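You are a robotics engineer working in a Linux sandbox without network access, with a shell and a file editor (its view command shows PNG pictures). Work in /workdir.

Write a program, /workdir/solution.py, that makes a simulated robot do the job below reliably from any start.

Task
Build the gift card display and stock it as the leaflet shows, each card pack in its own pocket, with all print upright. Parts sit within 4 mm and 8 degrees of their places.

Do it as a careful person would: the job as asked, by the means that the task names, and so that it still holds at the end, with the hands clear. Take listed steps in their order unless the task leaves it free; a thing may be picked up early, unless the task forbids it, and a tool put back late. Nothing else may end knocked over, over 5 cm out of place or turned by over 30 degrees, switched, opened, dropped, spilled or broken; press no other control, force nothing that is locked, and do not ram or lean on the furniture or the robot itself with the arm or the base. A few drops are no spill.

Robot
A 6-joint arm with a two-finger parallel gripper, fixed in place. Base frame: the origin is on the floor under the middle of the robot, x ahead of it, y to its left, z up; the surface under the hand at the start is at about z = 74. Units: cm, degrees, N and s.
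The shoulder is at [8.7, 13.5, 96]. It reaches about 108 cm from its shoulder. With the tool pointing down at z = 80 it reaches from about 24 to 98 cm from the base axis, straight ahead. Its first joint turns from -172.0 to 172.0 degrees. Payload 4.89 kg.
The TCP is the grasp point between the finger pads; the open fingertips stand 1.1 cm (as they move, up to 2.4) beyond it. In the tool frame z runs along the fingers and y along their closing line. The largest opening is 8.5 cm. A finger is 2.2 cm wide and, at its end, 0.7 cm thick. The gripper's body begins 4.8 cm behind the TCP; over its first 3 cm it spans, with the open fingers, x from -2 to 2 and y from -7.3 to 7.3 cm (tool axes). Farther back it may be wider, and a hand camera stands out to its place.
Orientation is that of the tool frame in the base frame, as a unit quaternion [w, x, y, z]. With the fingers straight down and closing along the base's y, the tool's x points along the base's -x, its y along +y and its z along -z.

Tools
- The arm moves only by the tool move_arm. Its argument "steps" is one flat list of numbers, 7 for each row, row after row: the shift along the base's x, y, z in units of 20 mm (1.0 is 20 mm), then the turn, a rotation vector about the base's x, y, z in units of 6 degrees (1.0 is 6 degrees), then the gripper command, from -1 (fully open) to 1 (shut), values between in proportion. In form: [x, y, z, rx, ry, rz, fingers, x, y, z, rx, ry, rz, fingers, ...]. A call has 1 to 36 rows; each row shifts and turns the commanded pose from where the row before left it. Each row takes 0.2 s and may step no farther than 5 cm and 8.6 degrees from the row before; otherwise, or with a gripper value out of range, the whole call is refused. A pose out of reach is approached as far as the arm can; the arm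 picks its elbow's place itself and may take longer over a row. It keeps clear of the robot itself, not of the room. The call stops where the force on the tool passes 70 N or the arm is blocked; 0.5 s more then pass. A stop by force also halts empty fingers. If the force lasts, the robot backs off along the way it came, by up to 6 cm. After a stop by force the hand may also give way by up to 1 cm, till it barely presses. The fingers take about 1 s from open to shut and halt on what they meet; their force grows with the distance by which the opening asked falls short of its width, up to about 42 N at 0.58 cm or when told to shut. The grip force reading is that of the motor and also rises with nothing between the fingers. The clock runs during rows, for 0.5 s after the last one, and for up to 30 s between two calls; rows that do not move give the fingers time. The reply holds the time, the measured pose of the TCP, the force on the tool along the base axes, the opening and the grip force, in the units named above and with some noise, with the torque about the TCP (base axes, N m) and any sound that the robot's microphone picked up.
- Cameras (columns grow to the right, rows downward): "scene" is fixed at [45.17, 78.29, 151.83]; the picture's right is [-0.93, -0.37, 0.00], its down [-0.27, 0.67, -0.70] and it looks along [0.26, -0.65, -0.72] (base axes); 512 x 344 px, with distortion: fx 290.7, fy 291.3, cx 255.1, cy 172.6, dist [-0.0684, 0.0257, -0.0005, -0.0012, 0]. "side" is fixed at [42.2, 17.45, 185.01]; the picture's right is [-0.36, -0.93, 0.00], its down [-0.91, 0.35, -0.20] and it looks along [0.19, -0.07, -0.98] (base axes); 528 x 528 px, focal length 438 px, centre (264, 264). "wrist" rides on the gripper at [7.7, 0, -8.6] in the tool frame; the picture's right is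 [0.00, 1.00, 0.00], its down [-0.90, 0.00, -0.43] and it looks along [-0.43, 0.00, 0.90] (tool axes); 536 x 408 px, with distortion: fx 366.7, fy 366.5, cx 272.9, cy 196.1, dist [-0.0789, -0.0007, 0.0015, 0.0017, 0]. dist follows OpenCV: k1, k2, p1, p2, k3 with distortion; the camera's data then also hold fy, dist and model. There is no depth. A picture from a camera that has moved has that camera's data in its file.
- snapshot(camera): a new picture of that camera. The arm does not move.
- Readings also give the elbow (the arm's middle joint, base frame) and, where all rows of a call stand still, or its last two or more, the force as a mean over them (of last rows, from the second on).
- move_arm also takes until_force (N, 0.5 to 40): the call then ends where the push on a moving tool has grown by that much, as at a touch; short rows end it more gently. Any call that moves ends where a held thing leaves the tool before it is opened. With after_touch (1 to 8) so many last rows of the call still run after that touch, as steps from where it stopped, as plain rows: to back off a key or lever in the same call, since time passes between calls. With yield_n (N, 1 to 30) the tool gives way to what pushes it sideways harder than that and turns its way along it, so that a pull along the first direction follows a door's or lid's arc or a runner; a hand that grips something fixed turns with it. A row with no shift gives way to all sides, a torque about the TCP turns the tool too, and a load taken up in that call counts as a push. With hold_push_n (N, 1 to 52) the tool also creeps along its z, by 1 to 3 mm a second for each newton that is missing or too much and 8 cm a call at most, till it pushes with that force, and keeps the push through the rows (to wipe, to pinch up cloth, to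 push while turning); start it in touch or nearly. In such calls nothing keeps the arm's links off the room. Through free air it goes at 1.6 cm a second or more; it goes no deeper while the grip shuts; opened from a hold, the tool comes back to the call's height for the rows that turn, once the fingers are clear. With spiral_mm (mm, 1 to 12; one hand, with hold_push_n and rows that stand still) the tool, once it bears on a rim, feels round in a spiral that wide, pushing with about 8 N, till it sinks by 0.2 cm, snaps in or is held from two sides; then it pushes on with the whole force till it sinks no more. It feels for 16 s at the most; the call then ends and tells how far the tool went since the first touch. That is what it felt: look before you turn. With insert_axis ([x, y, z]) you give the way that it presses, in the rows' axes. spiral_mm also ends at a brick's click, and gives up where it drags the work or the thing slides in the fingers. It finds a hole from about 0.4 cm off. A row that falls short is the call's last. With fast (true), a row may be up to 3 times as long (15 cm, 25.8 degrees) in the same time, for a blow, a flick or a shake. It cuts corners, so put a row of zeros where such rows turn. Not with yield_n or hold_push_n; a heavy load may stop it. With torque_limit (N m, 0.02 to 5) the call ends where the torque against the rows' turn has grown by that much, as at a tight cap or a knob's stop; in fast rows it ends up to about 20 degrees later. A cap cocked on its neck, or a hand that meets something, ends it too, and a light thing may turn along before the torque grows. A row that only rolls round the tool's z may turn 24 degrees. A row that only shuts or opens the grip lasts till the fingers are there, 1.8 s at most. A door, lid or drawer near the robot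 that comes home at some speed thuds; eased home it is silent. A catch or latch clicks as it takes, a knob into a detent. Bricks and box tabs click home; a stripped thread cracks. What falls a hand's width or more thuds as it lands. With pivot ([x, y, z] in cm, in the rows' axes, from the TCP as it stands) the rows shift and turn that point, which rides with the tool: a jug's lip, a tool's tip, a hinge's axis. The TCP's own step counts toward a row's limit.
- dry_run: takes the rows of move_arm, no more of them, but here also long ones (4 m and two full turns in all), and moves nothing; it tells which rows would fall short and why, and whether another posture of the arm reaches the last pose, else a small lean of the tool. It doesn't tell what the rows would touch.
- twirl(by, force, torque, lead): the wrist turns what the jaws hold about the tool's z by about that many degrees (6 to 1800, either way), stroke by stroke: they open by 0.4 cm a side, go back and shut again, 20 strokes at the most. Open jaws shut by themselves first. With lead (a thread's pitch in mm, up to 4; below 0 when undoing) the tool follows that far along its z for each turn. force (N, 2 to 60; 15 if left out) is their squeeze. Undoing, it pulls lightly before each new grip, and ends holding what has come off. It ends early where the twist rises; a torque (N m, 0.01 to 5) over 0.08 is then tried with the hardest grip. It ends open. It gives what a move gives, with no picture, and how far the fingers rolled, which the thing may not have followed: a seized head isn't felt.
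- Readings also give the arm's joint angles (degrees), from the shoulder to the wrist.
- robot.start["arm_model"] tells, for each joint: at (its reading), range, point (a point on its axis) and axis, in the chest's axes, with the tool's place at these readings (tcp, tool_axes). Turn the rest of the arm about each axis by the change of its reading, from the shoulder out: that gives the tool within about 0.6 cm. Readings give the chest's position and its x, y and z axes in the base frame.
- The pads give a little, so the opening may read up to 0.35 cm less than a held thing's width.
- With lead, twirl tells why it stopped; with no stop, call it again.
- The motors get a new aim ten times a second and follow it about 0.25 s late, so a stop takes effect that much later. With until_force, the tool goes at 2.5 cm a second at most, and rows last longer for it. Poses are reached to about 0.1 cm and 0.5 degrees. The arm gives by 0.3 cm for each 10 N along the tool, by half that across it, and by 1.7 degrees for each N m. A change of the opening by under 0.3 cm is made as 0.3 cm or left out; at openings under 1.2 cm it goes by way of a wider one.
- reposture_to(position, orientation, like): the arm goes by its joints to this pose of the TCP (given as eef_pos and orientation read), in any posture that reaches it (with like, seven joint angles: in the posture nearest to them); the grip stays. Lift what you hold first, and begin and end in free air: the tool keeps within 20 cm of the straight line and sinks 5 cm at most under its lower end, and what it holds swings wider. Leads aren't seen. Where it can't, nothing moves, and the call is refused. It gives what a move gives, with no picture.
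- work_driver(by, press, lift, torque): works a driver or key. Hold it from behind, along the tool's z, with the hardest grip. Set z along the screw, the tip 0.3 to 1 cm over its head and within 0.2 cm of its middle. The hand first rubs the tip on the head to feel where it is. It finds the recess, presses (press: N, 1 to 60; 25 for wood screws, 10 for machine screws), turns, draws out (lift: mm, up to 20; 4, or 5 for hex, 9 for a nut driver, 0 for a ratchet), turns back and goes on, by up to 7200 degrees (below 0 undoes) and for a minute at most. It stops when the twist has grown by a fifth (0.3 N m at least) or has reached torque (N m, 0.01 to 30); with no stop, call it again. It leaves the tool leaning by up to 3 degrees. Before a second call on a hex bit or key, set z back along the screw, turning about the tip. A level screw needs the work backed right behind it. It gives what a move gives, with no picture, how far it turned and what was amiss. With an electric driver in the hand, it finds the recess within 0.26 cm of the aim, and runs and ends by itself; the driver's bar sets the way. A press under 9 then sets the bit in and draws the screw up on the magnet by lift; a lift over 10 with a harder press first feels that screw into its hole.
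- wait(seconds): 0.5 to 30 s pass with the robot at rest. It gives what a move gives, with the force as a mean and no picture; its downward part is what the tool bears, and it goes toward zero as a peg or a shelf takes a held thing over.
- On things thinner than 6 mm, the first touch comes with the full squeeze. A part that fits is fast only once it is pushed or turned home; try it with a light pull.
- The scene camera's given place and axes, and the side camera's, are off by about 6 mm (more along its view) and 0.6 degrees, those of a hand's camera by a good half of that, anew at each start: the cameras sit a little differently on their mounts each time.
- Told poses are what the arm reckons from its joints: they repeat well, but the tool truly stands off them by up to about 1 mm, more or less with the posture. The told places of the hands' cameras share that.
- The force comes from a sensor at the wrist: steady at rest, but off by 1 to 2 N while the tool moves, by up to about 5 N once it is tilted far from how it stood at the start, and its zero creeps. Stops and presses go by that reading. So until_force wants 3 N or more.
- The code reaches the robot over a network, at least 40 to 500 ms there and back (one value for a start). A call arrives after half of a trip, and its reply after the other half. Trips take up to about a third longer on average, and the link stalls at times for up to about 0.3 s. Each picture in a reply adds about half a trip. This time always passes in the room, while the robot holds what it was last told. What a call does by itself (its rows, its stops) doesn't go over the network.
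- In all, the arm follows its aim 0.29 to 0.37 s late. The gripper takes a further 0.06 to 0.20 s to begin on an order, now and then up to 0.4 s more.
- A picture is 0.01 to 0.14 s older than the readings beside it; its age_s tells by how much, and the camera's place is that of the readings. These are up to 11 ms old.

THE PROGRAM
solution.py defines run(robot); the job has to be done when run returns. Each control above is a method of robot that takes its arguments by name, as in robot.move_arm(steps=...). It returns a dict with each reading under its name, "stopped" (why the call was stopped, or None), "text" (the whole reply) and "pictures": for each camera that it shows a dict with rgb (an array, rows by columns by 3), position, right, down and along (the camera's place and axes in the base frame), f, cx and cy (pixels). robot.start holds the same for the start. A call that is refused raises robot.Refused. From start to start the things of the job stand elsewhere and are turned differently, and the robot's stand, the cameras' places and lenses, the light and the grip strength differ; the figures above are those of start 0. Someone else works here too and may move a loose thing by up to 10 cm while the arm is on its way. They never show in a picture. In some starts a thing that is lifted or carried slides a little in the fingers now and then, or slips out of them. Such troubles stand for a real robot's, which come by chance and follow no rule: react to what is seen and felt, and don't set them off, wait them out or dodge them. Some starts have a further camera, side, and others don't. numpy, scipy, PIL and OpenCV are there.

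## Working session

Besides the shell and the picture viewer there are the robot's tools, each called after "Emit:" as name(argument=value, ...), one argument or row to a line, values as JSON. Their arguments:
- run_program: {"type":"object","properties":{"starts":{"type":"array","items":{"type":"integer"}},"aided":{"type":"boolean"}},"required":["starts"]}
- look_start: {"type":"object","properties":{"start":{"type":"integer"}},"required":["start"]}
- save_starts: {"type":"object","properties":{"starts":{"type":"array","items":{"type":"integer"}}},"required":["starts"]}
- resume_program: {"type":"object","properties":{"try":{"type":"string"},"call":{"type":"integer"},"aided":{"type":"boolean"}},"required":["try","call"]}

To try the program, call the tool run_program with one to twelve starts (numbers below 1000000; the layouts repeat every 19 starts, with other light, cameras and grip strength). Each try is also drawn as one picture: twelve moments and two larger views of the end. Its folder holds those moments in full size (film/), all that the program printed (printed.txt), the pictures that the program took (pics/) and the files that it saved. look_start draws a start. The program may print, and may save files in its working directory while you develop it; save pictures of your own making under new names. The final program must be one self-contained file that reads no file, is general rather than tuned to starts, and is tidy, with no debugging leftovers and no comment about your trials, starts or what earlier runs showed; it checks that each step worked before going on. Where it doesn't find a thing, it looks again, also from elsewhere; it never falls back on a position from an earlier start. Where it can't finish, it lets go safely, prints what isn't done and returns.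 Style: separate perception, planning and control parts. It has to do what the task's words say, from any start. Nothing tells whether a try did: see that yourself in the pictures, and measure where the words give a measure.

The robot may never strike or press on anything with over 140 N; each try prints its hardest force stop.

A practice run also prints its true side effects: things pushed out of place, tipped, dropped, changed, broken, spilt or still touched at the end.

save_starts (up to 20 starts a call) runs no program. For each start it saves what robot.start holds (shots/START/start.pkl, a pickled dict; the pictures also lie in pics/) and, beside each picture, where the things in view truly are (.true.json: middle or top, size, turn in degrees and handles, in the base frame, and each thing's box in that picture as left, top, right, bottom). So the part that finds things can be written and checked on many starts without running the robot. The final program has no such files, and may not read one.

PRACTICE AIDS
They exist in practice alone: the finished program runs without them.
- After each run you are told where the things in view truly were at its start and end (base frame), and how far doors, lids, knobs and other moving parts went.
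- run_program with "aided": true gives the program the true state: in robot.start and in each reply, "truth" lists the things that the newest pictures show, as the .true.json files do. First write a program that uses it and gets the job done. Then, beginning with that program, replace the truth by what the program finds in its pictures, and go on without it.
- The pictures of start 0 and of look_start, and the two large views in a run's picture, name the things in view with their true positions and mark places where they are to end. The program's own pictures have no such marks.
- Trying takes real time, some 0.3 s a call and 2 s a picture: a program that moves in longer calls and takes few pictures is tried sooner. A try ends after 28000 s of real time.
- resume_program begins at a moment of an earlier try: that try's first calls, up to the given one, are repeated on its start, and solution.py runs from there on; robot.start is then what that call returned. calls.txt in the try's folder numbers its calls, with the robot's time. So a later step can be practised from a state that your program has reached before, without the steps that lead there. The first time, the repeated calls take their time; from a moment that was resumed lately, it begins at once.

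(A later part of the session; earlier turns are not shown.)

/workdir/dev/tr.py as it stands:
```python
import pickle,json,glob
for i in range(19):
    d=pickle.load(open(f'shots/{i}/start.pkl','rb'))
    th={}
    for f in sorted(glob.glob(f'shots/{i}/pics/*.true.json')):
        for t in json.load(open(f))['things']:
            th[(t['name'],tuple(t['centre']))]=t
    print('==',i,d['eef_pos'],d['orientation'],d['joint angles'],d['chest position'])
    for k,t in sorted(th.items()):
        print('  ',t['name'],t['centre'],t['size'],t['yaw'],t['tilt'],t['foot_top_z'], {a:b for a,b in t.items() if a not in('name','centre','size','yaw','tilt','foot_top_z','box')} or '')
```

View /workdir/view/m_side0.png

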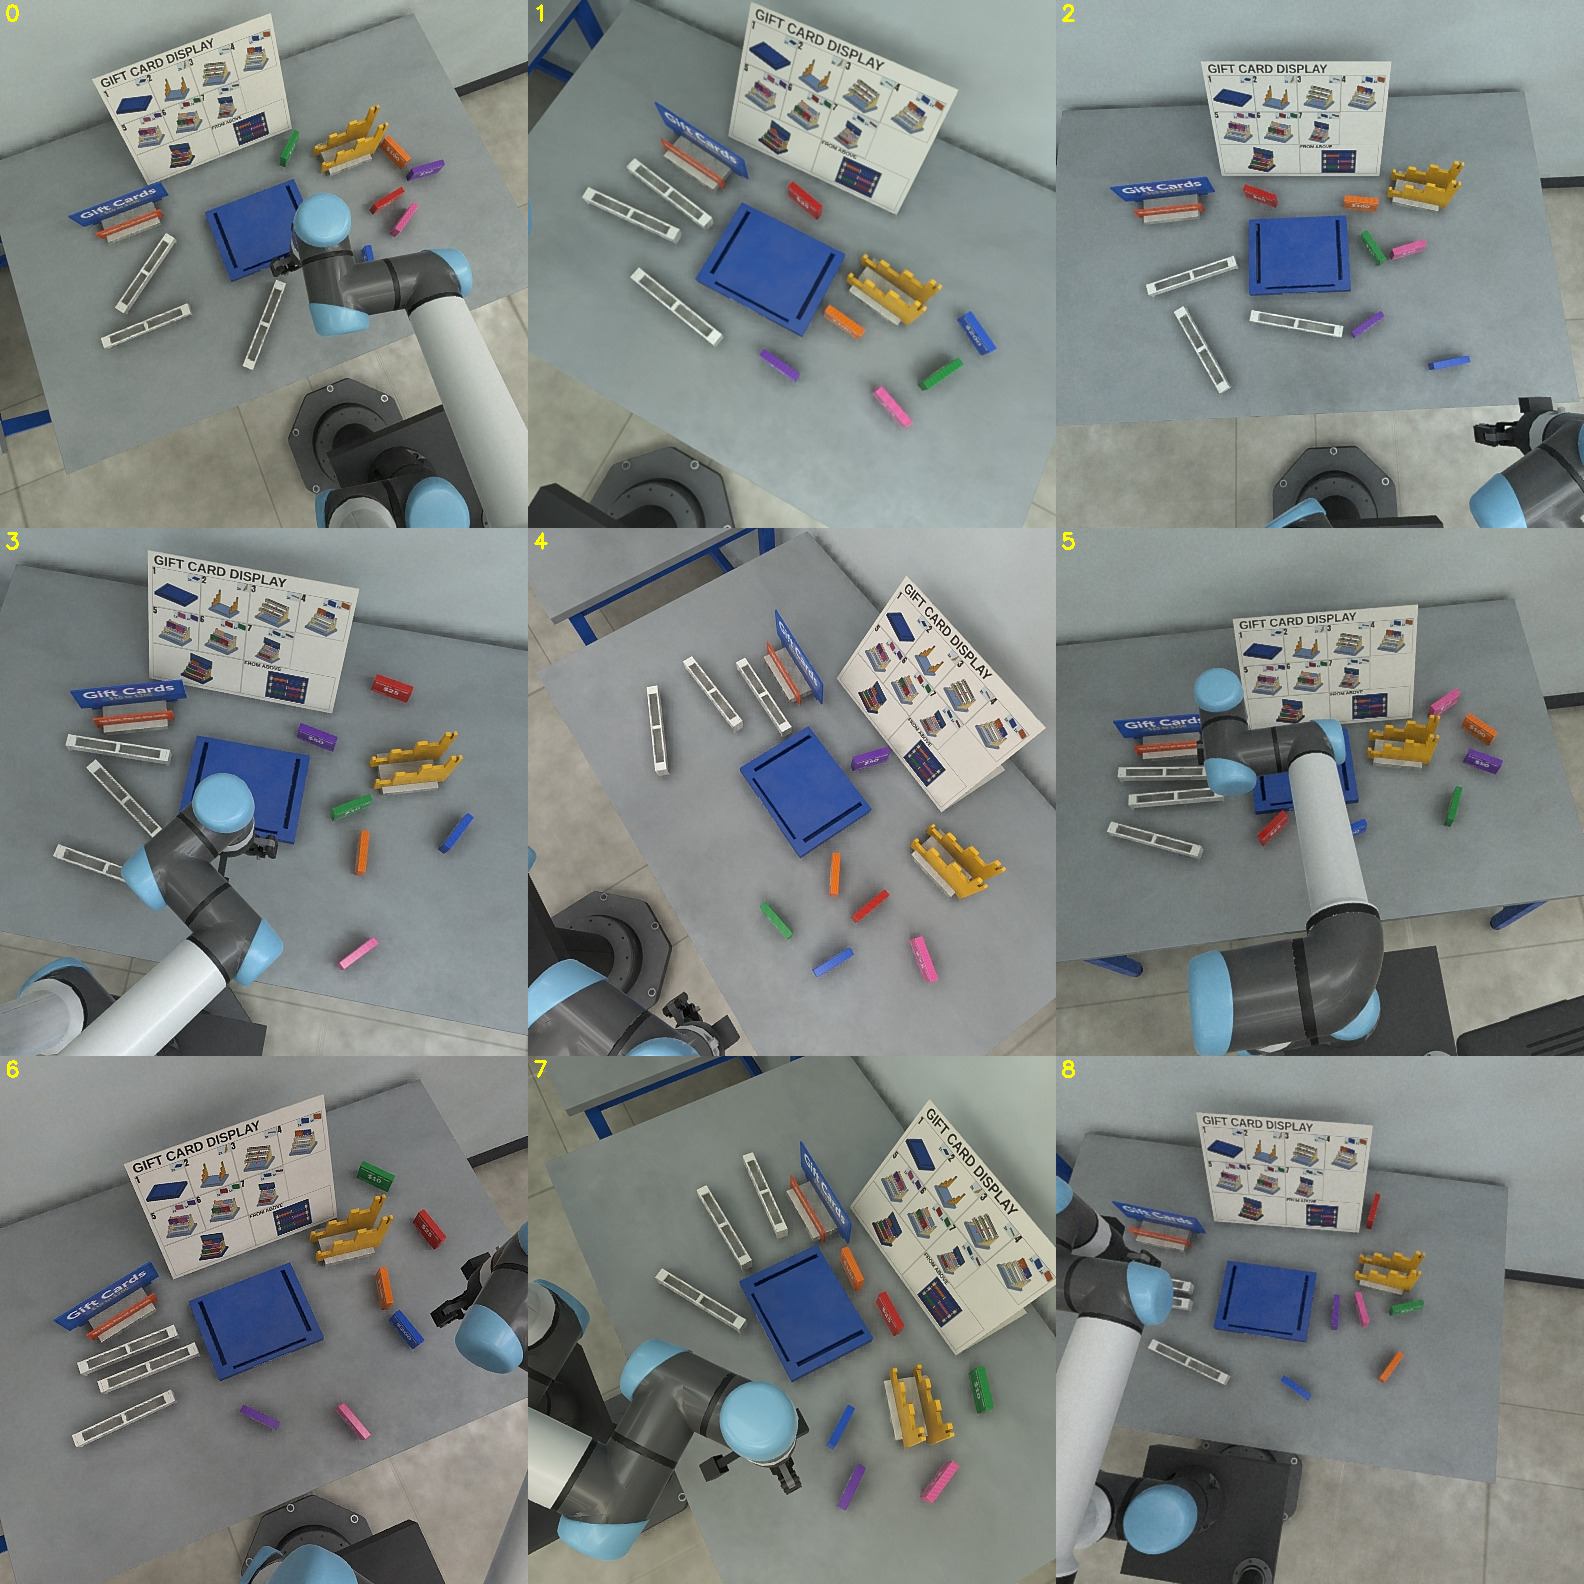

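```bash
cd /workdir; python3 dev/tr.py | grep -E "==|base|leaflet|header|stepped" | cut -c1-120 | tail -52;  python3 dev/tr.py | grep -vE "==" | awk '{print $1,$2}' | sort | uniq -c
```

```text
== 8 [50.78, 13.13, 109.22] [0.0, 0.0, 1.0, 0.0] [-0.3, -5.7, 0.0, 102.8, 97.1, 90.0, -0.3] [-0.01, 0.01, 96.0]
   display base [57.5, -8.0, 75.3] [25.0, 19.4, 2.6] -90.0 0 [74.0, 76.6] 
   header sign [75.5, 24.0, 79.8] [23.4, 0.4, 10.6] -94.0 2 [74.5, 85.1] 
   stepped side [67.0, -38.8, 81.9] [15.5, 0.8, 14.9] -97.0 0 [74.5, 89.4] 
   stepped side [72.0, -39.4, 81.9] [15.5, 0.8, 14.9] -97.0 0 [74.5, 89.4] 
== 9 [56.9, -3.88, 99.56] [0.0, 0.0, 1.0, 0.0] [-19.6, 3.9, 0.0, 108.0, 111.9, 90.0, -19.6] [-0.0, -0.0, 95.98]
   display base [77.5, -3.0, 75.3] [25.0, 19.4, 2.6] -90.0 0 [74.0, 76.6] 
   header sign [86.8, 23.9, 79.8] [23.4, 0.4, 10.6] -97.0 2 [74.5, 85.1] 
   stepped side [86.3, -27.2, 81.9] [15.5, 0.8, 14.9] -126.0 0 [74.5, 89.4] 
   stepped side [90.4, -30.1, 81.9] [15.5, 0.8, 14.9] -126.0 0 [74.5, 89.4] 
== 10 [47.66, 32.48, 103.43] [0.0, 0.0, 1.0, 0.0] [23.2, 4.6, 0.0, 101.3, 105.8, 90.0, 23.2] [-0.02, -0.01, 96.01]
   header sign [83.5, 28.4, 79.8] [23.4, 0.4, 10.6] -96.0 2 [74.5, 85.1] 
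   stepped side [76.4, -32.1, 81.9] [15.5, 0.8, 14.9] -94.0 0 [74.5, 89.4] 
   stepped side [81.4, -32.5, 81.9] [15.5, 0.8, 14.9] -94.0 0 [74.5, 89.4] 
== 11 [47.35, -4.87, 101.55] [-0.001, 0.001, 1.0, 0.0] [-25.4, -10.6, 0.0, 118.5, 107.7, 90.1, -25.3] [-0.01, -0.0, 95.9
   display base [67.5, -3.0, 75.3] [25.0, 19.4, 2.6] -90.0 0 [74.0, 76.6] 
   header sign [83.2, 27.9, 79.8] [23.4, 0.4, 10.6] -76.0 2 [74.5, 85.1] 
   stepped side [75.7, -30.2, 81.9] [15.5, 0.8, 14.9] -115.0 0 [74.5, 89.4] 
   stepped side [80.3, -32.4, 81.9] [15.5, 0.8, 14.9] -115.0 0 [74.5, 89.4] 
== 12 [63.98, -7.29, 105.19] [0.0, 0.0, 1.0, 0.0] [-20.4, 11.6, 0.0, 90.5, 102.1, 90.0, -20.4] [-0.01, 0.0, 96.01]
   display base [77.5, 2.0, 75.3] [25.0, 19.4, 2.6] -90.0 0 [74.0, 76.6] 
   header sign [94.0, 33.6, 79.8] [23.4, 0.4, 10.6] -89.0 2 [74.5, 85.1] 
   stepped side [89.7, -25.4, 81.9] [15.5, 0.8, 14.9] -94.0 0 [74.5, 89.4] 
   stepped side [94.6, -25.8, 81.9] [15.5, 0.8, 14.9] -94.0 0 [74.5, 89.4] 
== 13 [50.97, 6.25, 107.56] [0.001, 0.0, 1.0, 0.0] [-9.3, -7.2, 0.0, 106.6, 99.4, 90.0, -9.3] [-0.01, 0.0, 96.0]
   display base [77.5, 7.0, 75.3] [25.0, 19.4, 2.6] -90.0 0 [74.0, 76.6] 
   header sign [92.4, 35.1, 79.8] [23.4, 0.4, 10.6] -101.0 2 [74.5, 85.1] 
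   stepped side [86.4, -21.1, 81.9] [15.5, 0.8, 14.9] -94.0 0 [74.5, 89.4] 
   stepped side [91.3, -21.5, 81.9] [15.5, 0.8, 14.9] -94.0 0 [74.5, 89.4] 
== 14 [40.23, -18.73, 99.52] [0.0, 0.002, 1.0, 0.0] [-48.8, -13.8, 0.0, 124.0, 110.3, 90.0, -48.6] [0.01, 0.01, 96.01]
   display base [67.5, -3.0, 75.3] [25.0, 19.4, 2.6] -90.0 0 [74.0, 76.6] 
   header sign [87.0, 28.7, 79.8] [23.4, 0.4, 10.6] -89.0 2 [74.5, 85.1] 
   stepped side [80.0, -36.2, 81.9] [15.5, 0.8, 14.9] -64.0 0 [74.5, 89.4] 
   stepped side [84.5, -33.9, 81.9] [15.5, 0.8, 14.9] -64.0 0 [74.5, 89.4] 
== 15 [41.46, -34.88, 108.79] [0.0, 0.0, 1.0, 0.0] [-60.2, -1.2, 0.0, 99.2, 98.0, 90.0, -60.2] [-0.0, -0.01, 96.0]
   header sign [88.1, 34.7, 79.8] [23.4, 0.4, 10.6] -92.0 2 [74.5, 85.1] 
   stepped side [75.5, -21.9, 81.9] [15.5, 0.8, 14.9] -63.0 0 [74.5, 89.4] 
   stepped side [80.0, -19.6, 81.9] [15.5, 0.8, 14.9] -63.0 0 [74.5, 89.4] 
== 16 [51.22, -31.49, 101.29] [0.0, 0.0, 1.0, 0.0] [-48.9, 8.6, 0.0, 100.1, 108.6, 90.0, -48.9] [-0.02, 0.01, 96.01]
   header sign [91.4, 39.2, 79.8] [23.4, 0.4, 10.6] -88.0 2 [74.5, 85.1] 
   stepped side [80.8, -22.7, 81.9] [15.5, 0.8, 14.9] -103.0 0 [74.5, 89.4] 
   stepped side [85.7, -23.8, 81.9] [15.5, 0.8, 14.9] -103.0 0 [74.5, 89.4] 
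== 17 [43.9, -4.38, 103.78] [0.001, -0.001, 1.0, -0.001] [-27.1, -17.2, 0.0, 119.9, 102.8, 90.0, -27.2] [0.0, 0.0, 95.99
   display base [62.5, -13.0, 75.3] [25.0, 19.4, 2.6] -90.0 0 [74.0, 76.6] 
   header sign [78.8, 20.3, 79.8] [23.4, 0.4, 10.6] -85.0 2 [74.5, 85.1] 
   stepped side [77.0, -41.9, 81.9] [15.5, 0.8, 14.9] -108.0 0 [74.5, 89.4] 
   stepped side [81.8, -43.5, 81.9] [15.5, 0.8, 14.9] -108.0 0 [74.5, 89.4] 
== 18 [52.61, 19.28, 103.96] [0.0, 0.0, 1.0, 0.0] [7.1, 1.1, 0.0, 104.2, 105.3, 90.0, 7.1] [-0.01, 0.0, 96.0]
   display base [67.5, 7.0, 75.3] [25.0, 19.4, 2.6] -90.0 0 [74.0, 76.6] 
   header sign [84.8, 38.3, 79.8] [23.4, 0.4, 10.6] -102.0 2 [74.5, 85.1] 
   stepped side [79.1, -19.6, 81.9] [15.5, 0.8, 14.9] -106.0 0 [74.5, 89.4] 
   stepped side [83.9, -20.9, 81.9] [15.5, 0.8, 14.9] -106.0 0 [74.5, 89.4] 
     19 blue card
     57 card shelf
     12 display base
     19 green card
     19 header sign
      1 leaflet [84.2,
     19 orange card
     19 orange strip
     19 pink card
     19 purple card
     19 red card
      4 side rack
      3 sign rack
     38 stepped side
```

View /workdir/view/m_side1.png

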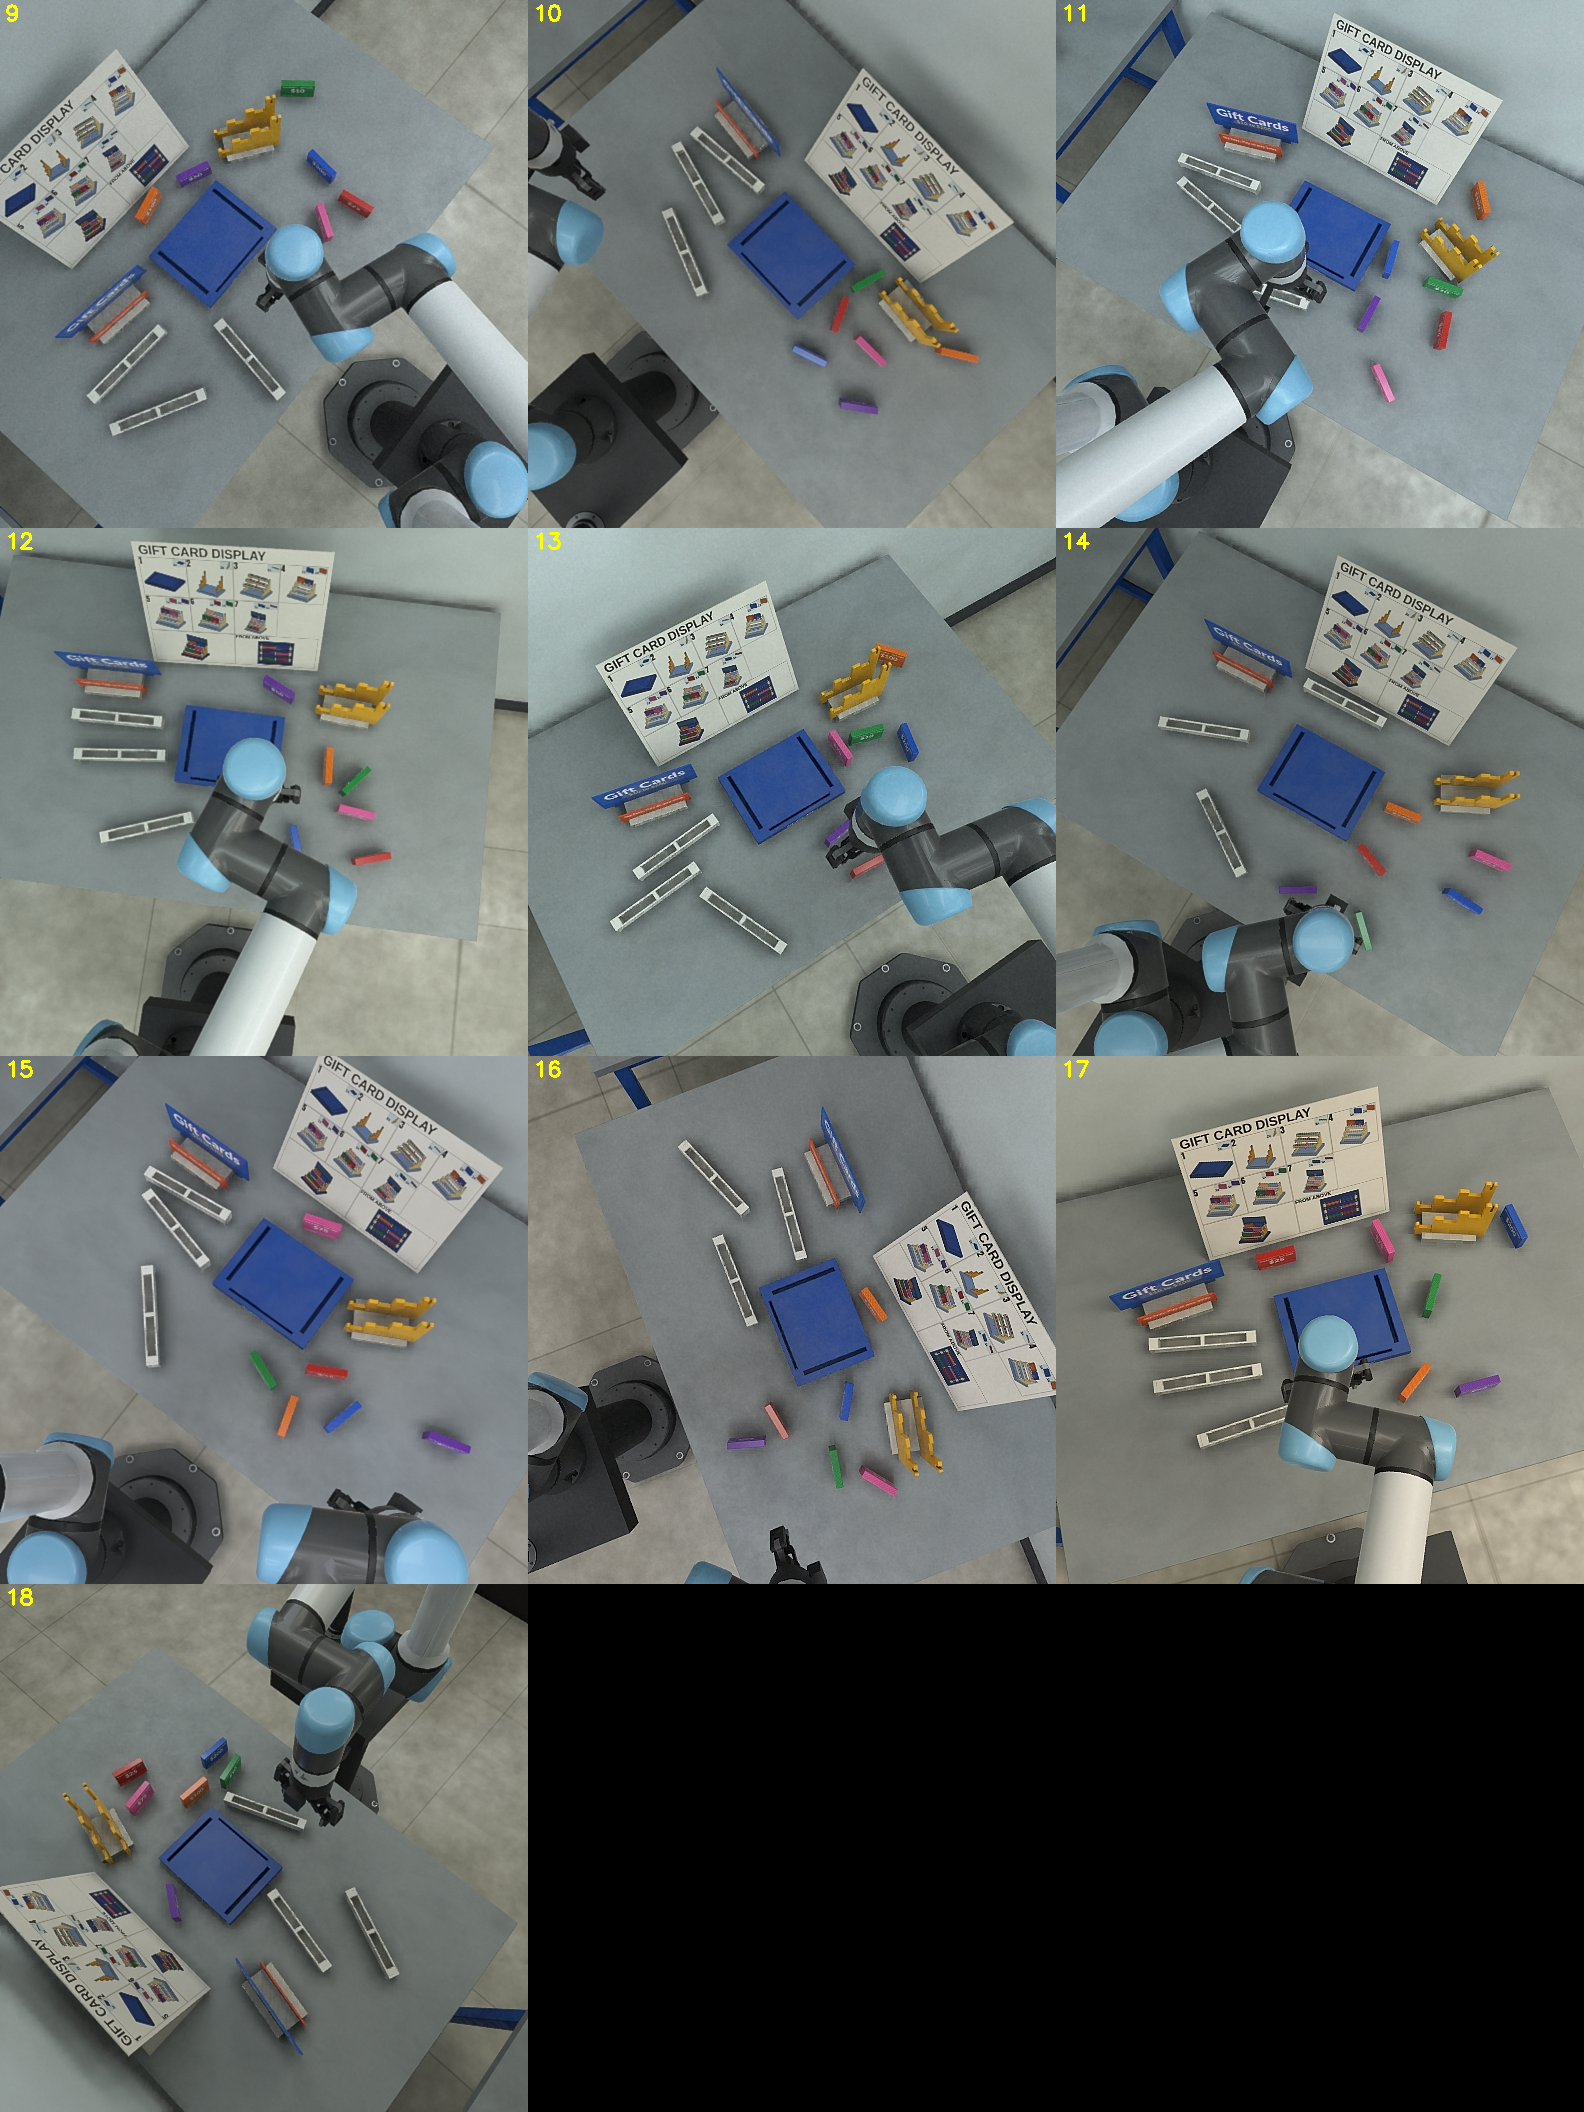

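```bash
cd /workdir; cat > dev/base.py <<'E'
import numpy as np, cv2, pickle, time
from scipy.spatial.transform import Rotation as Rot
def rot_of(r):
    w,x,y,z=r['orientation']; return Rot.from_quat([x,y,z,w])
DOWN=Rot.from_quat([0,1,0,0])
class Arm:
    def __init__(s,robot):
        s.robot=robot; s.r=robot.start; s.p=np.array(s.r['eef_pos'],float); s.R=rot_of(s.r); s.g=-1.0
    def go(s,p,R=None,g=None,step=4.0,turn=8.0,pad=0,**kw):
        R=s.R if R is None else R
        if g is not None: s.g=g
        p=np.array(p,float); d=p-s.p; rv=(R*s.R.inv()).as_rotvec(degrees=True)
        n=int(max(1,np.ceil(np.linalg.norm(d)/step),np.ceil(np.linalg.norm(rv)/turn)))
        rows=[list(d/n/2)+list(rv/n/6)+[s.g]]*n+[[0]*6+[s.g]]*pad
        for i in range(0,len(rows),36):
            t=time.time()
            s.r=s.robot.move_arm(steps=[float(v) for r in rows[i:i+36] for v in r],**kw)
            print('move',np.round(p,2),'->',s.r['eef_pos'],s.r['orientation'],s.r['stopped'],s.r['ft_force'],s.r['width'],list(s.r.get('pictures',{})),s.r['joint angles'],round(time.time()-t,1))
            if s.r['stopped']: break
        s.p=p; s.R=R
        if s.r['stopped']: s.p=np.array(s.r['eef_pos'],float); s.R=rot_of(s.r)
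        return s.r
def tool(yaw=0,pitch=0):
    return Rot.from_euler('z',yaw,degrees=True)*Rot.from_euler('y',-pitch,degrees=True)*DOWN
CAMP=np.array([7.7,0,-8.6]); CAMA=np.array([-0.4305,0,0.9026])
def view(target,dist,yaw,elev):
    """elev: angle of the line of sight from straight down"""
    R=tool(yaw,elev-25.5)
    return np.array(target)-R.apply(CAMA)*dist-R.apply(CAMP),R
E
cat dev/base.py > solution.py; cat >> solution.py <<'E'
def run(robot):
    a=Arm(robot); print(robot.start['text']); print(robot.start.get('truth'))
    shots=[]
    def snap(name):
        r=robot.snapshot(camera='wrist'); print(name,r['text'][:300].replace('\n',' | '))
        shots.append((name,r['pictures']['wrist'],r.get('truth'),r['eef_pos'],r['orientation']))
    a.go([60,5,108]); print(a.r['text']); print(a.r.keys())
    a.go(*view([103,9,86],42,0,60)); snap('leaf')
    a.go(*view([106,19,91],22,0,60)); snap('leaf1')
    a.go(*view([106,-1,91],22,0,60)); snap('leaf2')
    a.go(*view([101,-1,81],22,0,55)); snap('leaf3')
    a.go(*view([101,19,81],22,0,55)); snap('leaf4')
    a.go([70,0,105],tool())
    a.go(*view([82.2,-21.1,82],24,0,70)); snap('side')
    a.go([70,-10,105],tool())
    a.go(*view([86,38.3,79],27,0,60)); snap('sign')
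    a.go([60,20,105],tool())
    a.go(*view([59.9,42.7,75.6],22,0,60)); snap('shelf')
    a.go(*view([59.9,42.7,75.6],22,0,0)); snap('shelftop')
    a.go(*view([59.9,33,75.6],20,70,50)); snap('shelfend')
    a.go([60,20,105],tool())
    a.go(*view([72.5,7,76.6],28,0,0)); snap('basetop')
    pickle.dump(shots,open('ex1.pkl','wb'))
E
```

```text
(no output)
```

Emit:
run_program(
  starts=[0],
  aided=true,
)

```text
start 0: the program crashed; ended at 4 s after 3 calls; force stops 0; side effects: none; picture: runs/002_start0/film.png
truly, at the start (base frame, cm): stepped side middle [82.2, -21.1, 81.9], turned -90.0 degrees; stepped side middle [87.2, -21.1, 81.9], turned -90.0 degrees; card shelf middle [49.7, 15.5, 75.6], turned 137.0 degrees; card shelf middle [59.9, 42.7, 75.6], turned -89.0 degrees; card shelf middle [72.6, 38.7, 75.6], turned 127.0 degrees; green card pack middle [90.4, -7.6, 76.7], turned -47.0 degrees; red card pack middle [67.6, -25.5, 76.7], turned -79.0 degrees; purple card pack middle [71.5, -38.2, 76.7], turned 85.0 degrees; pink card pack middle [61.3, -27.4, 76.7], turned 122.0 degrees; orange card pack middle [79.1, -33.1, 76.7], turned -162.0 degrees; blue card pack middle [54.0, -14.4, 76.7], turned -13.0 degrees; orange strip middle [86.0, 38.3, 76.8], turned -90.0 degrees; header sign middle [90.3, 38.4, 79.8], turned -90.0 degrees; display base middle [72.5, 7.0, 75.3], turned -90.0 degrees; side rack middle [84.7, -21.1, 75.0], turned -90.0 degrees
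truly, at the end (base frame, cm): stepped side middle [82.2, -21.1, 81.9], turned -90.0 degrees; stepped side middle [87.2, -21.1, 81.9], turned -90.0 degrees; card shelf middle [49.7, 15.5, 75.6], turned 137.0 degrees; card shelf middle [59.9, 42.7, 75.6], turned -89.0 degrees; card shelf middle [72.6, 38.7, 75.6], turned 127.0 degrees; green card pack middle [90.4, -7.6, 76.7], turned -47.0 degrees; red card pack middle [67.6, -25.5, 76.7], turned -79.0 degrees; purple card pack middle [71.5, -38.2, 76.7], turned 85.0 degrees; pink card pack middle [61.3, -27.4, 76.7], turned 122.0 degrees; orange card pack middle [79.1, -33.1, 76.7], turned -162.0 degrees; blue card pack middle [54.0, -14.4, 76.7], turned -13.0 degrees; orange strip middle [86.0, 38.3, 76.8], turned -90.0 degrees; header sign middle [90.3, 38.4, 79.8], turned -90.0 degrees; display base middle [72.5, 7.0, 75.3], turned -90.0 degrees; leaflet middle [105.8, 10.3, 87.3], turned -89.0 degrees; side rack middle [84.7, -21.1, 75.0], turned -90.0 degrees
': [61.3, -27.4, 76.7], 'size': [8.6, 1.6, 5.4], 'yaw': 122.0, 'tilt': 0, 'foot_top_z': [74.0, 79.4]}, {'name': 'orange card pack', 'centre': [79.1, -33.1, 76.7], 'size': [8.6, 1.6, 5.4], 'yaw': -162.0, 'tilt': 0, 'foot_top_z': [74.0, 79.4]}, {'name': 'blue card pack', 'centre': [54.0, -14.4, 76.7], 'size': [8.6, 1.6, 5.4], 'yaw': -13.0, 'tilt': 0, 'foot_top_z': [74.0, 79.4]}, {'name': 'orange strip', 'centre': [86.0, 38.3, 76.8], 'size': [17.0, 0.4, 4.6], 'yaw': -90.0, 'tilt': 0, 'foot_top_z': [74.5, 79.1]}, {'name': 'header sign', 'centre': [90.3, 38.4, 79.8], 'size': [23.4, 0.4, 10.6], 'yaw': -90.0, 'tilt': 2, 'foot_top_z': [74.5, 85.1]}, {'name': 'display base', 'centre': [72.5, 7.0, 75.3], 'size': [25.0, 19.4, 2.6], 'yaw': -90.0, 'tilt': 0, 'foot_top_z':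 [74.0, 76.6]}, {'name': 'side rack', 'centre': [84.7, -21.1, 75.0], 'size': [12.0, 9.0, 2.0], 'yaw': -90.0, 'tilt': 0, 'foot_top_z': [74.0, 76.0]}]
move [ 60.   5. 108.] -> [59.98, 5.03, 107.99] [-0.001, 0.0, 1.0, -0.001] None [0.4, 0.4, 0.3] 8.51 [] [-8.9, 5.2, 0.0, 93.8, 99.0, 90.1, -8.9] 0.8
time: 1.4
eef_pos: [59.98, 5.03, 107.99]
orientation: [-0.001, 0.0, 1.0, -0.001]
ft_force: [0.4, 0.4, 0.3]
ft_torque: [-0.07, 0.06, 0.0]
width: 8.51
gripper_force: 0.0
joint angles: [-8.9, 5.2, 0.0, 93.8, 99.0, 90.1, -8.9]
elbow: [9.92, 0.12, 138.28]
joints allow a turn about the tool's z of: [180.0, -160.0]
chest position: [-0.02, -0.0, 95.99]
chest axes: [[1.0, 0.0, 0.0], [0.0, 1.0, 0.0], [0.0, 0.0, 1.0]]
dict_keys(['stopped', 'text', 'time', 'eef_pos', 'orientation', 'ft_force', 'ft_torque', 'width', 'gripper_force', 'joint angles', 'elbow', "joints allow a turn about the tool's z of", 'chest position', 'chest axes', 'truth', 'pictures'])
move [ 77.84   9.   104.27] -> [77.8, 8.98, 104.26] [0.296, 0.001, 0.955, 0.0] None [1.2, -0.4, -0.7] 8.51 [] [-4.4, 19.2, 0.0, 97.4, 150.9, 87.5, -3.5] 1.0
leaf taken
Traceback (most recent call last):
  File "solution.py", line 37, in run
    a.go(*view([103,9,86],42,0,60)); snap('leaf')
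                                     ~~~~^^^^^^^^
  File "solution.py", line 35, in snap
    shots.append((name,r['pictures']['wrist'],r.get('truth'),r['eef_pos'],r['orientation']))
                                                             ~^^^^^^^^^^^
KeyError: 'eef_pos'
```

```bash
cd /workdir; sed -i "s/r.get('truth'),r\['eef_pos'\],r\['orientation'\]/r.get('truth'),a.r['eef_pos'],a.r['orientation']/; s/; print(robot.start.get('truth'))//; s/print(a.r\['text'\]); print(a.r.keys())//; s/print(name,r\['text'\]\[:300\].replace('\\\\n',' | '))/print(name,list(r), {k:v for k,v in r['pictures']['wrist'].items() if k=='age_s'})/" solution.py; tail -22 solution.py | head -8
```

```text
    a=Arm(robot); print(robot.start['text'])
    shots=[]
    def snap(name):
        r=robot.snapshot(camera='wrist'); print(name,list(r), {k:v for k,v in r['pictures']['wrist'].items() if k=='age_s'})
        shots.append((name,r['pictures']['wrist'],r.get('truth'),a.r['eef_pos'],a.r['orientation']))
    a.go([60,5,108]); 
    a.go(*view([103,9,86],42,0,60)); snap('leaf')
    a.go(*view([106,19,91],22,0,60)); snap('leaf1')
```

Emit:
run_program(
  starts=[0],
  aided=true,
)

```text
start 0: the program ran to its end; ended at 41 s after 27 calls; force stops 0; side effects: none; picture: runs/003_start0/film.png
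truly, at the start (base frame, cm): stepped side middle [82.2, -21.1, 81.9], turned -90.0 degrees; stepped side middle [87.2, -21.1, 81.9], turned -90.0 degrees; card shelf middle [49.7, 15.5, 75.6], turned 137.0 degrees; card shelf middle [59.9, 42.7, 75.6], turned -89.0 degrees; card shelf middle [72.6, 38.7, 75.6], turned 127.0 degrees; green card pack middle [90.4, -7.6, 76.7], turned -47.0 degrees; red card pack middle [67.6, -25.5, 76.7], turned -79.0 degrees; purple card pack middle [71.5, -38.2, 76.7], turned 85.0 degrees; pink card pack middle [61.3, -27.4, 76.7], turned 122.0 degrees; orange card pack middle [79.1, -33.1, 76.7], turned -162.0 degrees; blue card pack middle [54.0, -14.4, 76.7], turned -13.0 degrees; orange strip middle [86.0, 38.3, 76.8], turned -90.0 degrees; header sign middle [90.3, 38.4, 79.8], turned -90.0 degrees; display base middle [72.5, 7.0, 75.3], turned -90.0 degrees; side rack middle [84.7, -21.1, 75.0], turned -90.0 degrees
truly, at the end (base frame, cm): stepped side middle [82.2, -21.1, 81.9], turned -90.0 degrees; stepped side middle [87.2, -21.1, 81.9], turned -90.0 degrees; card shelf middle [49.7, 15.5, 75.6], turned 137.0 degrees; card shelf middle [59.9, 42.7, 75.6], turned -89.0 degrees; card shelf middle [72.6, 38.7, 75.6], turned 127.0 degrees; green card pack middle [90.4, -7.6, 76.7], turned -47.0 degrees; red card pack middle [67.6, -25.5, 76.7], turned -79.0 degrees; purple card pack middle [71.5, -38.2, 76.7], turned 85.0 degrees; pink card pack middle [61.3, -27.4, 76.7], turned 122.0 degrees; orange card pack middle [79.1, -33.1, 76.7], turned -162.0 degrees; blue card pack middle [54.0, -14.4, 76.7], turned -13.0 degrees; orange strip middle [86.0, 38.3, 76.8], turned -90.0 degrees; header sign middle [90.3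, 38.4, 79.8], turned -90.0 degrees; display base middle [72.5, 7.0, 75.3], turned -90.0 degrees; leaflet middle [105.8, 10.3, 87.3], turned -89.0 degrees; side rack middle [84.7, -21.1, 75.0], turned -90.0 degrees
xt', 'taken', 'truth', 'pictures'] {'age_s': 0.108}
move [93.92 -1.   89.93] -> [93.96, -0.99, 89.91] [0.256, 0.001, 0.967, 0.001] None [1.2, -0.9, 0.1] 8.51 [] [-10.9, 47.8, 0.0, 70.4, 147.4, 84.5, -9.4] 0.9
leaf3 ['stopped', 'text', 'taken', 'truth', 'pictures'] {'age_s': 0.113}
move [93.92 19.   89.93] -> [93.95, 18.99, 89.89] [0.255, 0.002, 0.967, -0.001] None [0.7, 0.7, -0.4] 8.51 [] [4.2, 51.0, 0.0, 64.3, 144.8, 92.1, 3.8] 1.1
leaf4 ['stopped', 'text', 'taken', 'truth', 'pictures'] {'age_s': 0.096}
move [ 70.   0. 105.] -> [69.95, 0.07, 104.97] [0.0, -0.002, 1.0, -0.002] None [0.6, -0.5, 0.3] 8.51 [] [-12.0, 19.2, 0.0, 81.1, 100.3, 90.2, -12.1] 1.6
move [ 71.17 -21.1   89.47] -> [71.15, -21.12, 89.39] [0.378, 0.001, 0.926, 0.0] None [1.4, 0.2, -0.8] 8.51 [] [-38.4, 29.5, 0.0, 116.3, 183.3, 64.3, -29.3] 1.3
side ['stopped', 'text', 'taken', 'truth', 'pictures'] {'age_s': 0.094}
move [ 70. -10. 105.] -> [70.04, -9.91, 104.96] [-0.001, -0.002, 1.0, -0.001] None [-0.3, 0.5, -0.5] 8.51 [] [-20.7, 20.4, 0.0, 79.4, 99.7, 90.1, -20.9] 1.4
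move [73.83 38.3  89.77] -> [73.82, 38.48, 89.77] [0.295, 0.003, 0.956, 0.0] None [0.2, -0.3, 0.0] 8.51 [] [23.8, 38.3, 0.0, 91.1, 161.3, 103.3, 20.4] 1.9
sign ['stopped', 'text', 'taken', 'truth', 'pictures'] {'age_s': 0.109}
move [ 60.  20. 105.] -> [59.95, 20.18, 104.94] [0.0, -0.002, 1.0, 0.003] None [0.0, 0.2, 0.5] 8.51 [] [6.9, 10.5, 0.0, 92.2, 102.7, 89.7, 6.7] 1.3
move [52.06 42.7  83.87] -> [52.0, 42.86, 83.86] [0.296, -0.001, 0.955, -0.001] None [1.2, 0.1, -0.5] 8.51 [] [38.5, 31.5, 0.0, 116.1, 175.7, 110.7, 33.3] 1.6
shelf ['stopped', 'text', 'taken', 'truth', 'pictures'] {'age_s': 0.114}
move [63.15 42.7  86.52] -> [63.15, 42.86, 86.47] [-0.222, 0.0, 0.975, -0.002] None [-0.2, 0.5, 0.3] 8.51 [] [22.8, 49.4, 0.0, 57.3, 82.9, 80.6, 20.7] 1.4
shelftop ['stopped', 'text', 'taken', 'truth', 'pictures'] {'age_s': 0.104}
move [58.28 28.54 83.82] -> [58.31, 28.66, 83.76] [0.173, -0.56, 0.801, 0.118] None [2.7, 0.8, -0.6] 8.51 [] [6.9, 23.8, 0.0, 118.7, 154.2, 68.7, -60.8] 1.7
shelfend ['stopped', 'text', 'taken', 'truth', 'pictures'] {'age_s': 0.097}
move [ 60.  20. 105.] -> [59.97, 20.14, 104.9] [-0.001, 0.0, 1.0, 0.001] None [-0.1, -0.3, -0.2] 8.51 [] [7.0, 10.6, 0.0, 92.1, 102.7, 89.9, 7.0] 1.7
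move [75.75  7.   93.52] -> [75.73, 7.09, 93.4] [-0.222, 0.002, 0.975, 0.0] None [0.3, 0.7, 0.8] 8.51 [] [-4.5, 47.9, 0.0, 49.4, 71.6, 91.9, -3.9] 1.6
basetop ['stopped', 'text', 'taken', 'truth', 'pictures'] {'age_s': 0.105}
```

```bash
cd /workdir; ls -R runs/003_start0 | head -70; cat runs/003_start0/calls.txt | head; cat > dev/show.py <<'E'
import pickle,cv2,sys,numpy as np
f=sys.argv[1]; names=sys.argv[3:]; sc=float(sys.argv[2])
S=pickle.load(open(f,'rb'))
ims=[]
for n in names:
    for s in S:
        if s[0]==n:
            im=cv2.resize(np.ascontiguousarray(s[1]['rgb'][::-1,::-1,::-1]),None,fx=sc,fy=sc,interpolation=cv2.INTER_CUBIC)
            cv2.putText(im,n,(5,20),0,0.7,(0,255,255),2); ims.append(im)
if len(ims)>1:
    if len(ims)%2: ims.append(ims[0]*0)
    M=np.vstack([np.hstack(ims[i:i+2]) for i in range(0,len(ims),2)])
else: M=ims[0]
cv2.imwrite('view/a.png',M)
E
python3 dev/show.py runs/003_start0/ex1.pkl 1.6 leaf1 leaf2 leaf4 leaf3
```

```text
runs/003_start0:
calls.txt
ex1.pkl
film
film.png
pics
printed.txt
solution.py

runs/003_start0/film:
00_0s.png
01_6s.png
02_6s.png
03_12s.png
04_17s.png
05_23s.png
06_23s.png
07_28s.png
08_35s.png
09_40s.png
10_40s.png
11_41s.png

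runs/003_start0/pics:
000_scene.json
000_scene.png
000_side.json
000_side.png
000_wrist.json
000_wrist.png
003_wrist.json
003_wrist.png
006_wrist.json
006_wrist.png
008_wrist.json
008_wrist.png
010_wrist.json
010_wrist.png
013_wrist.json
013_wrist.png
017_wrist.json
017_wrist.png
021_wrist.json
021_wrist.png
025_wrist.json
025_wrist.png
027_wrist.json
027_wrist.png
030_wrist.json
030_wrist.png
034_wrist.json
034_wrist.png
1 1.4 s move_arm
2 3.3 s move_arm
3 3.5 s snapshot
4 5.6 s move_arm
5 5.9 s snapshot
6 7.8 s move_arm
7 8.1 s snapshot
8 9.6 s move_arm
9 9.8 s snapshot
10 11.8 s move_arm
```

View /workdir/view/a.png

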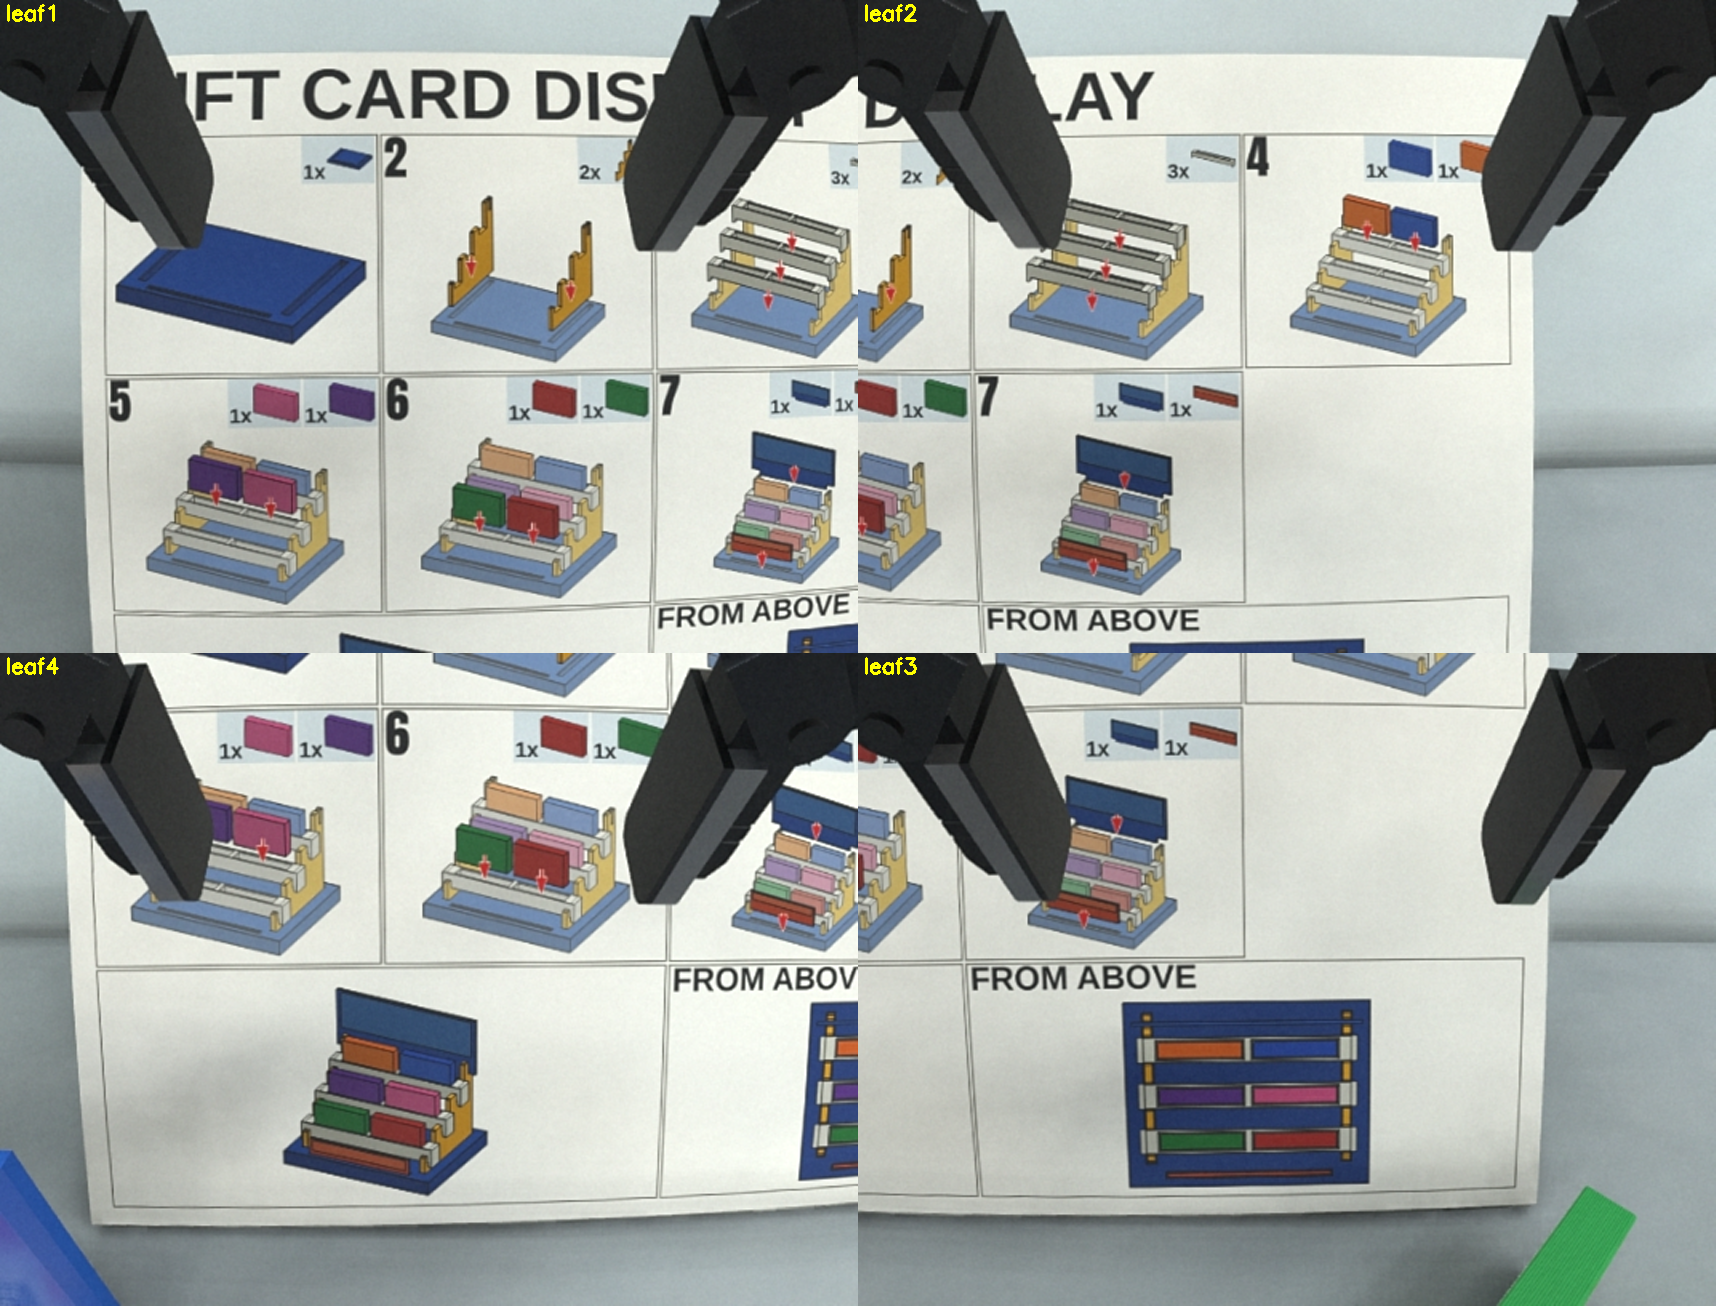

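View /workdir/runs/003_start0/film.png

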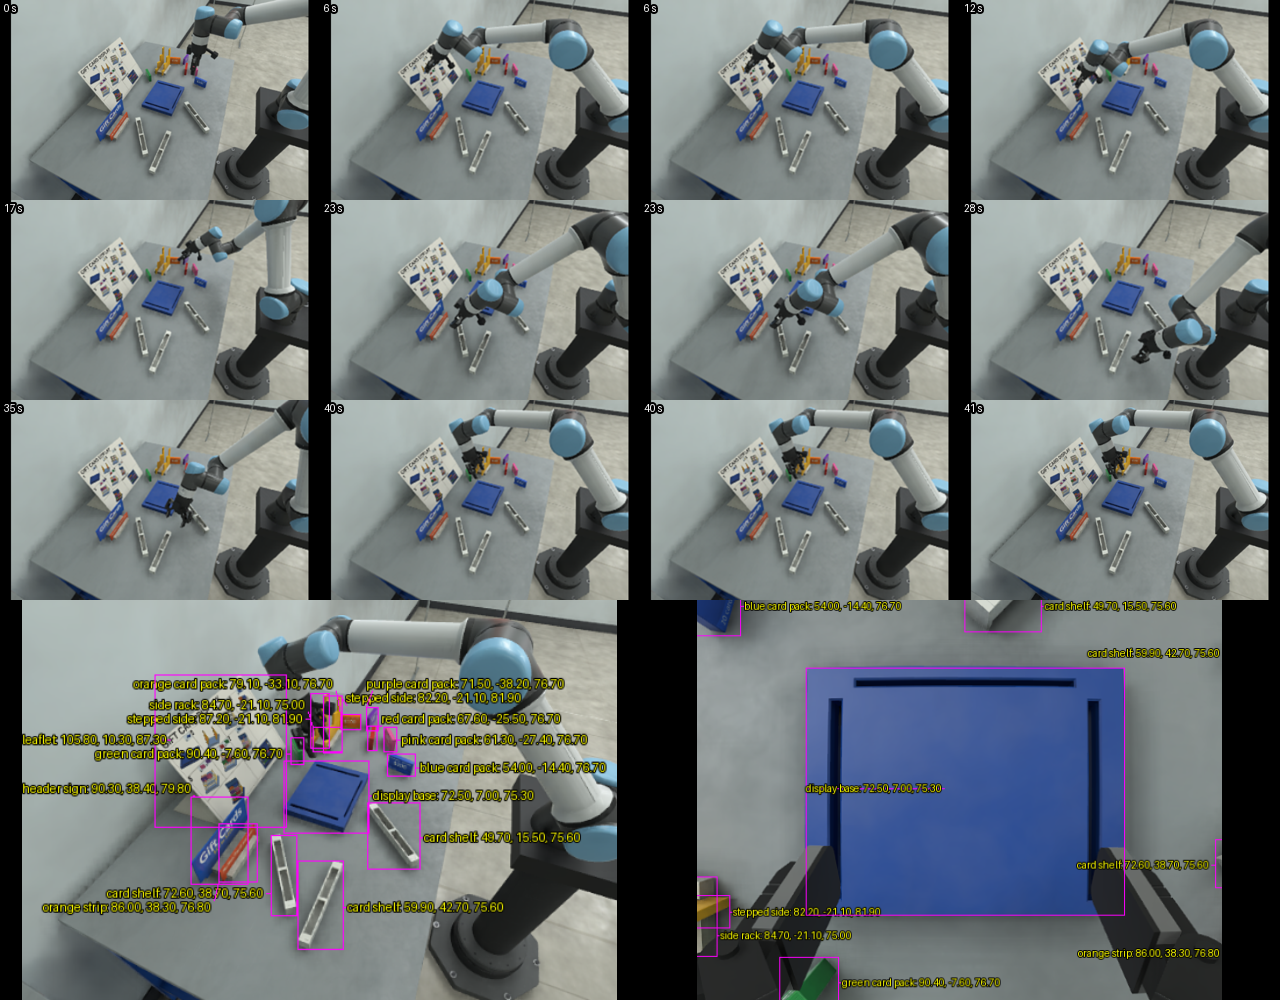

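```bash
cd /workdir; python3 dev/show.py runs/003_start0/ex1.pkl 1.7 side sign shelf shelftop shelfend basetop
```

```text
(no output)
```

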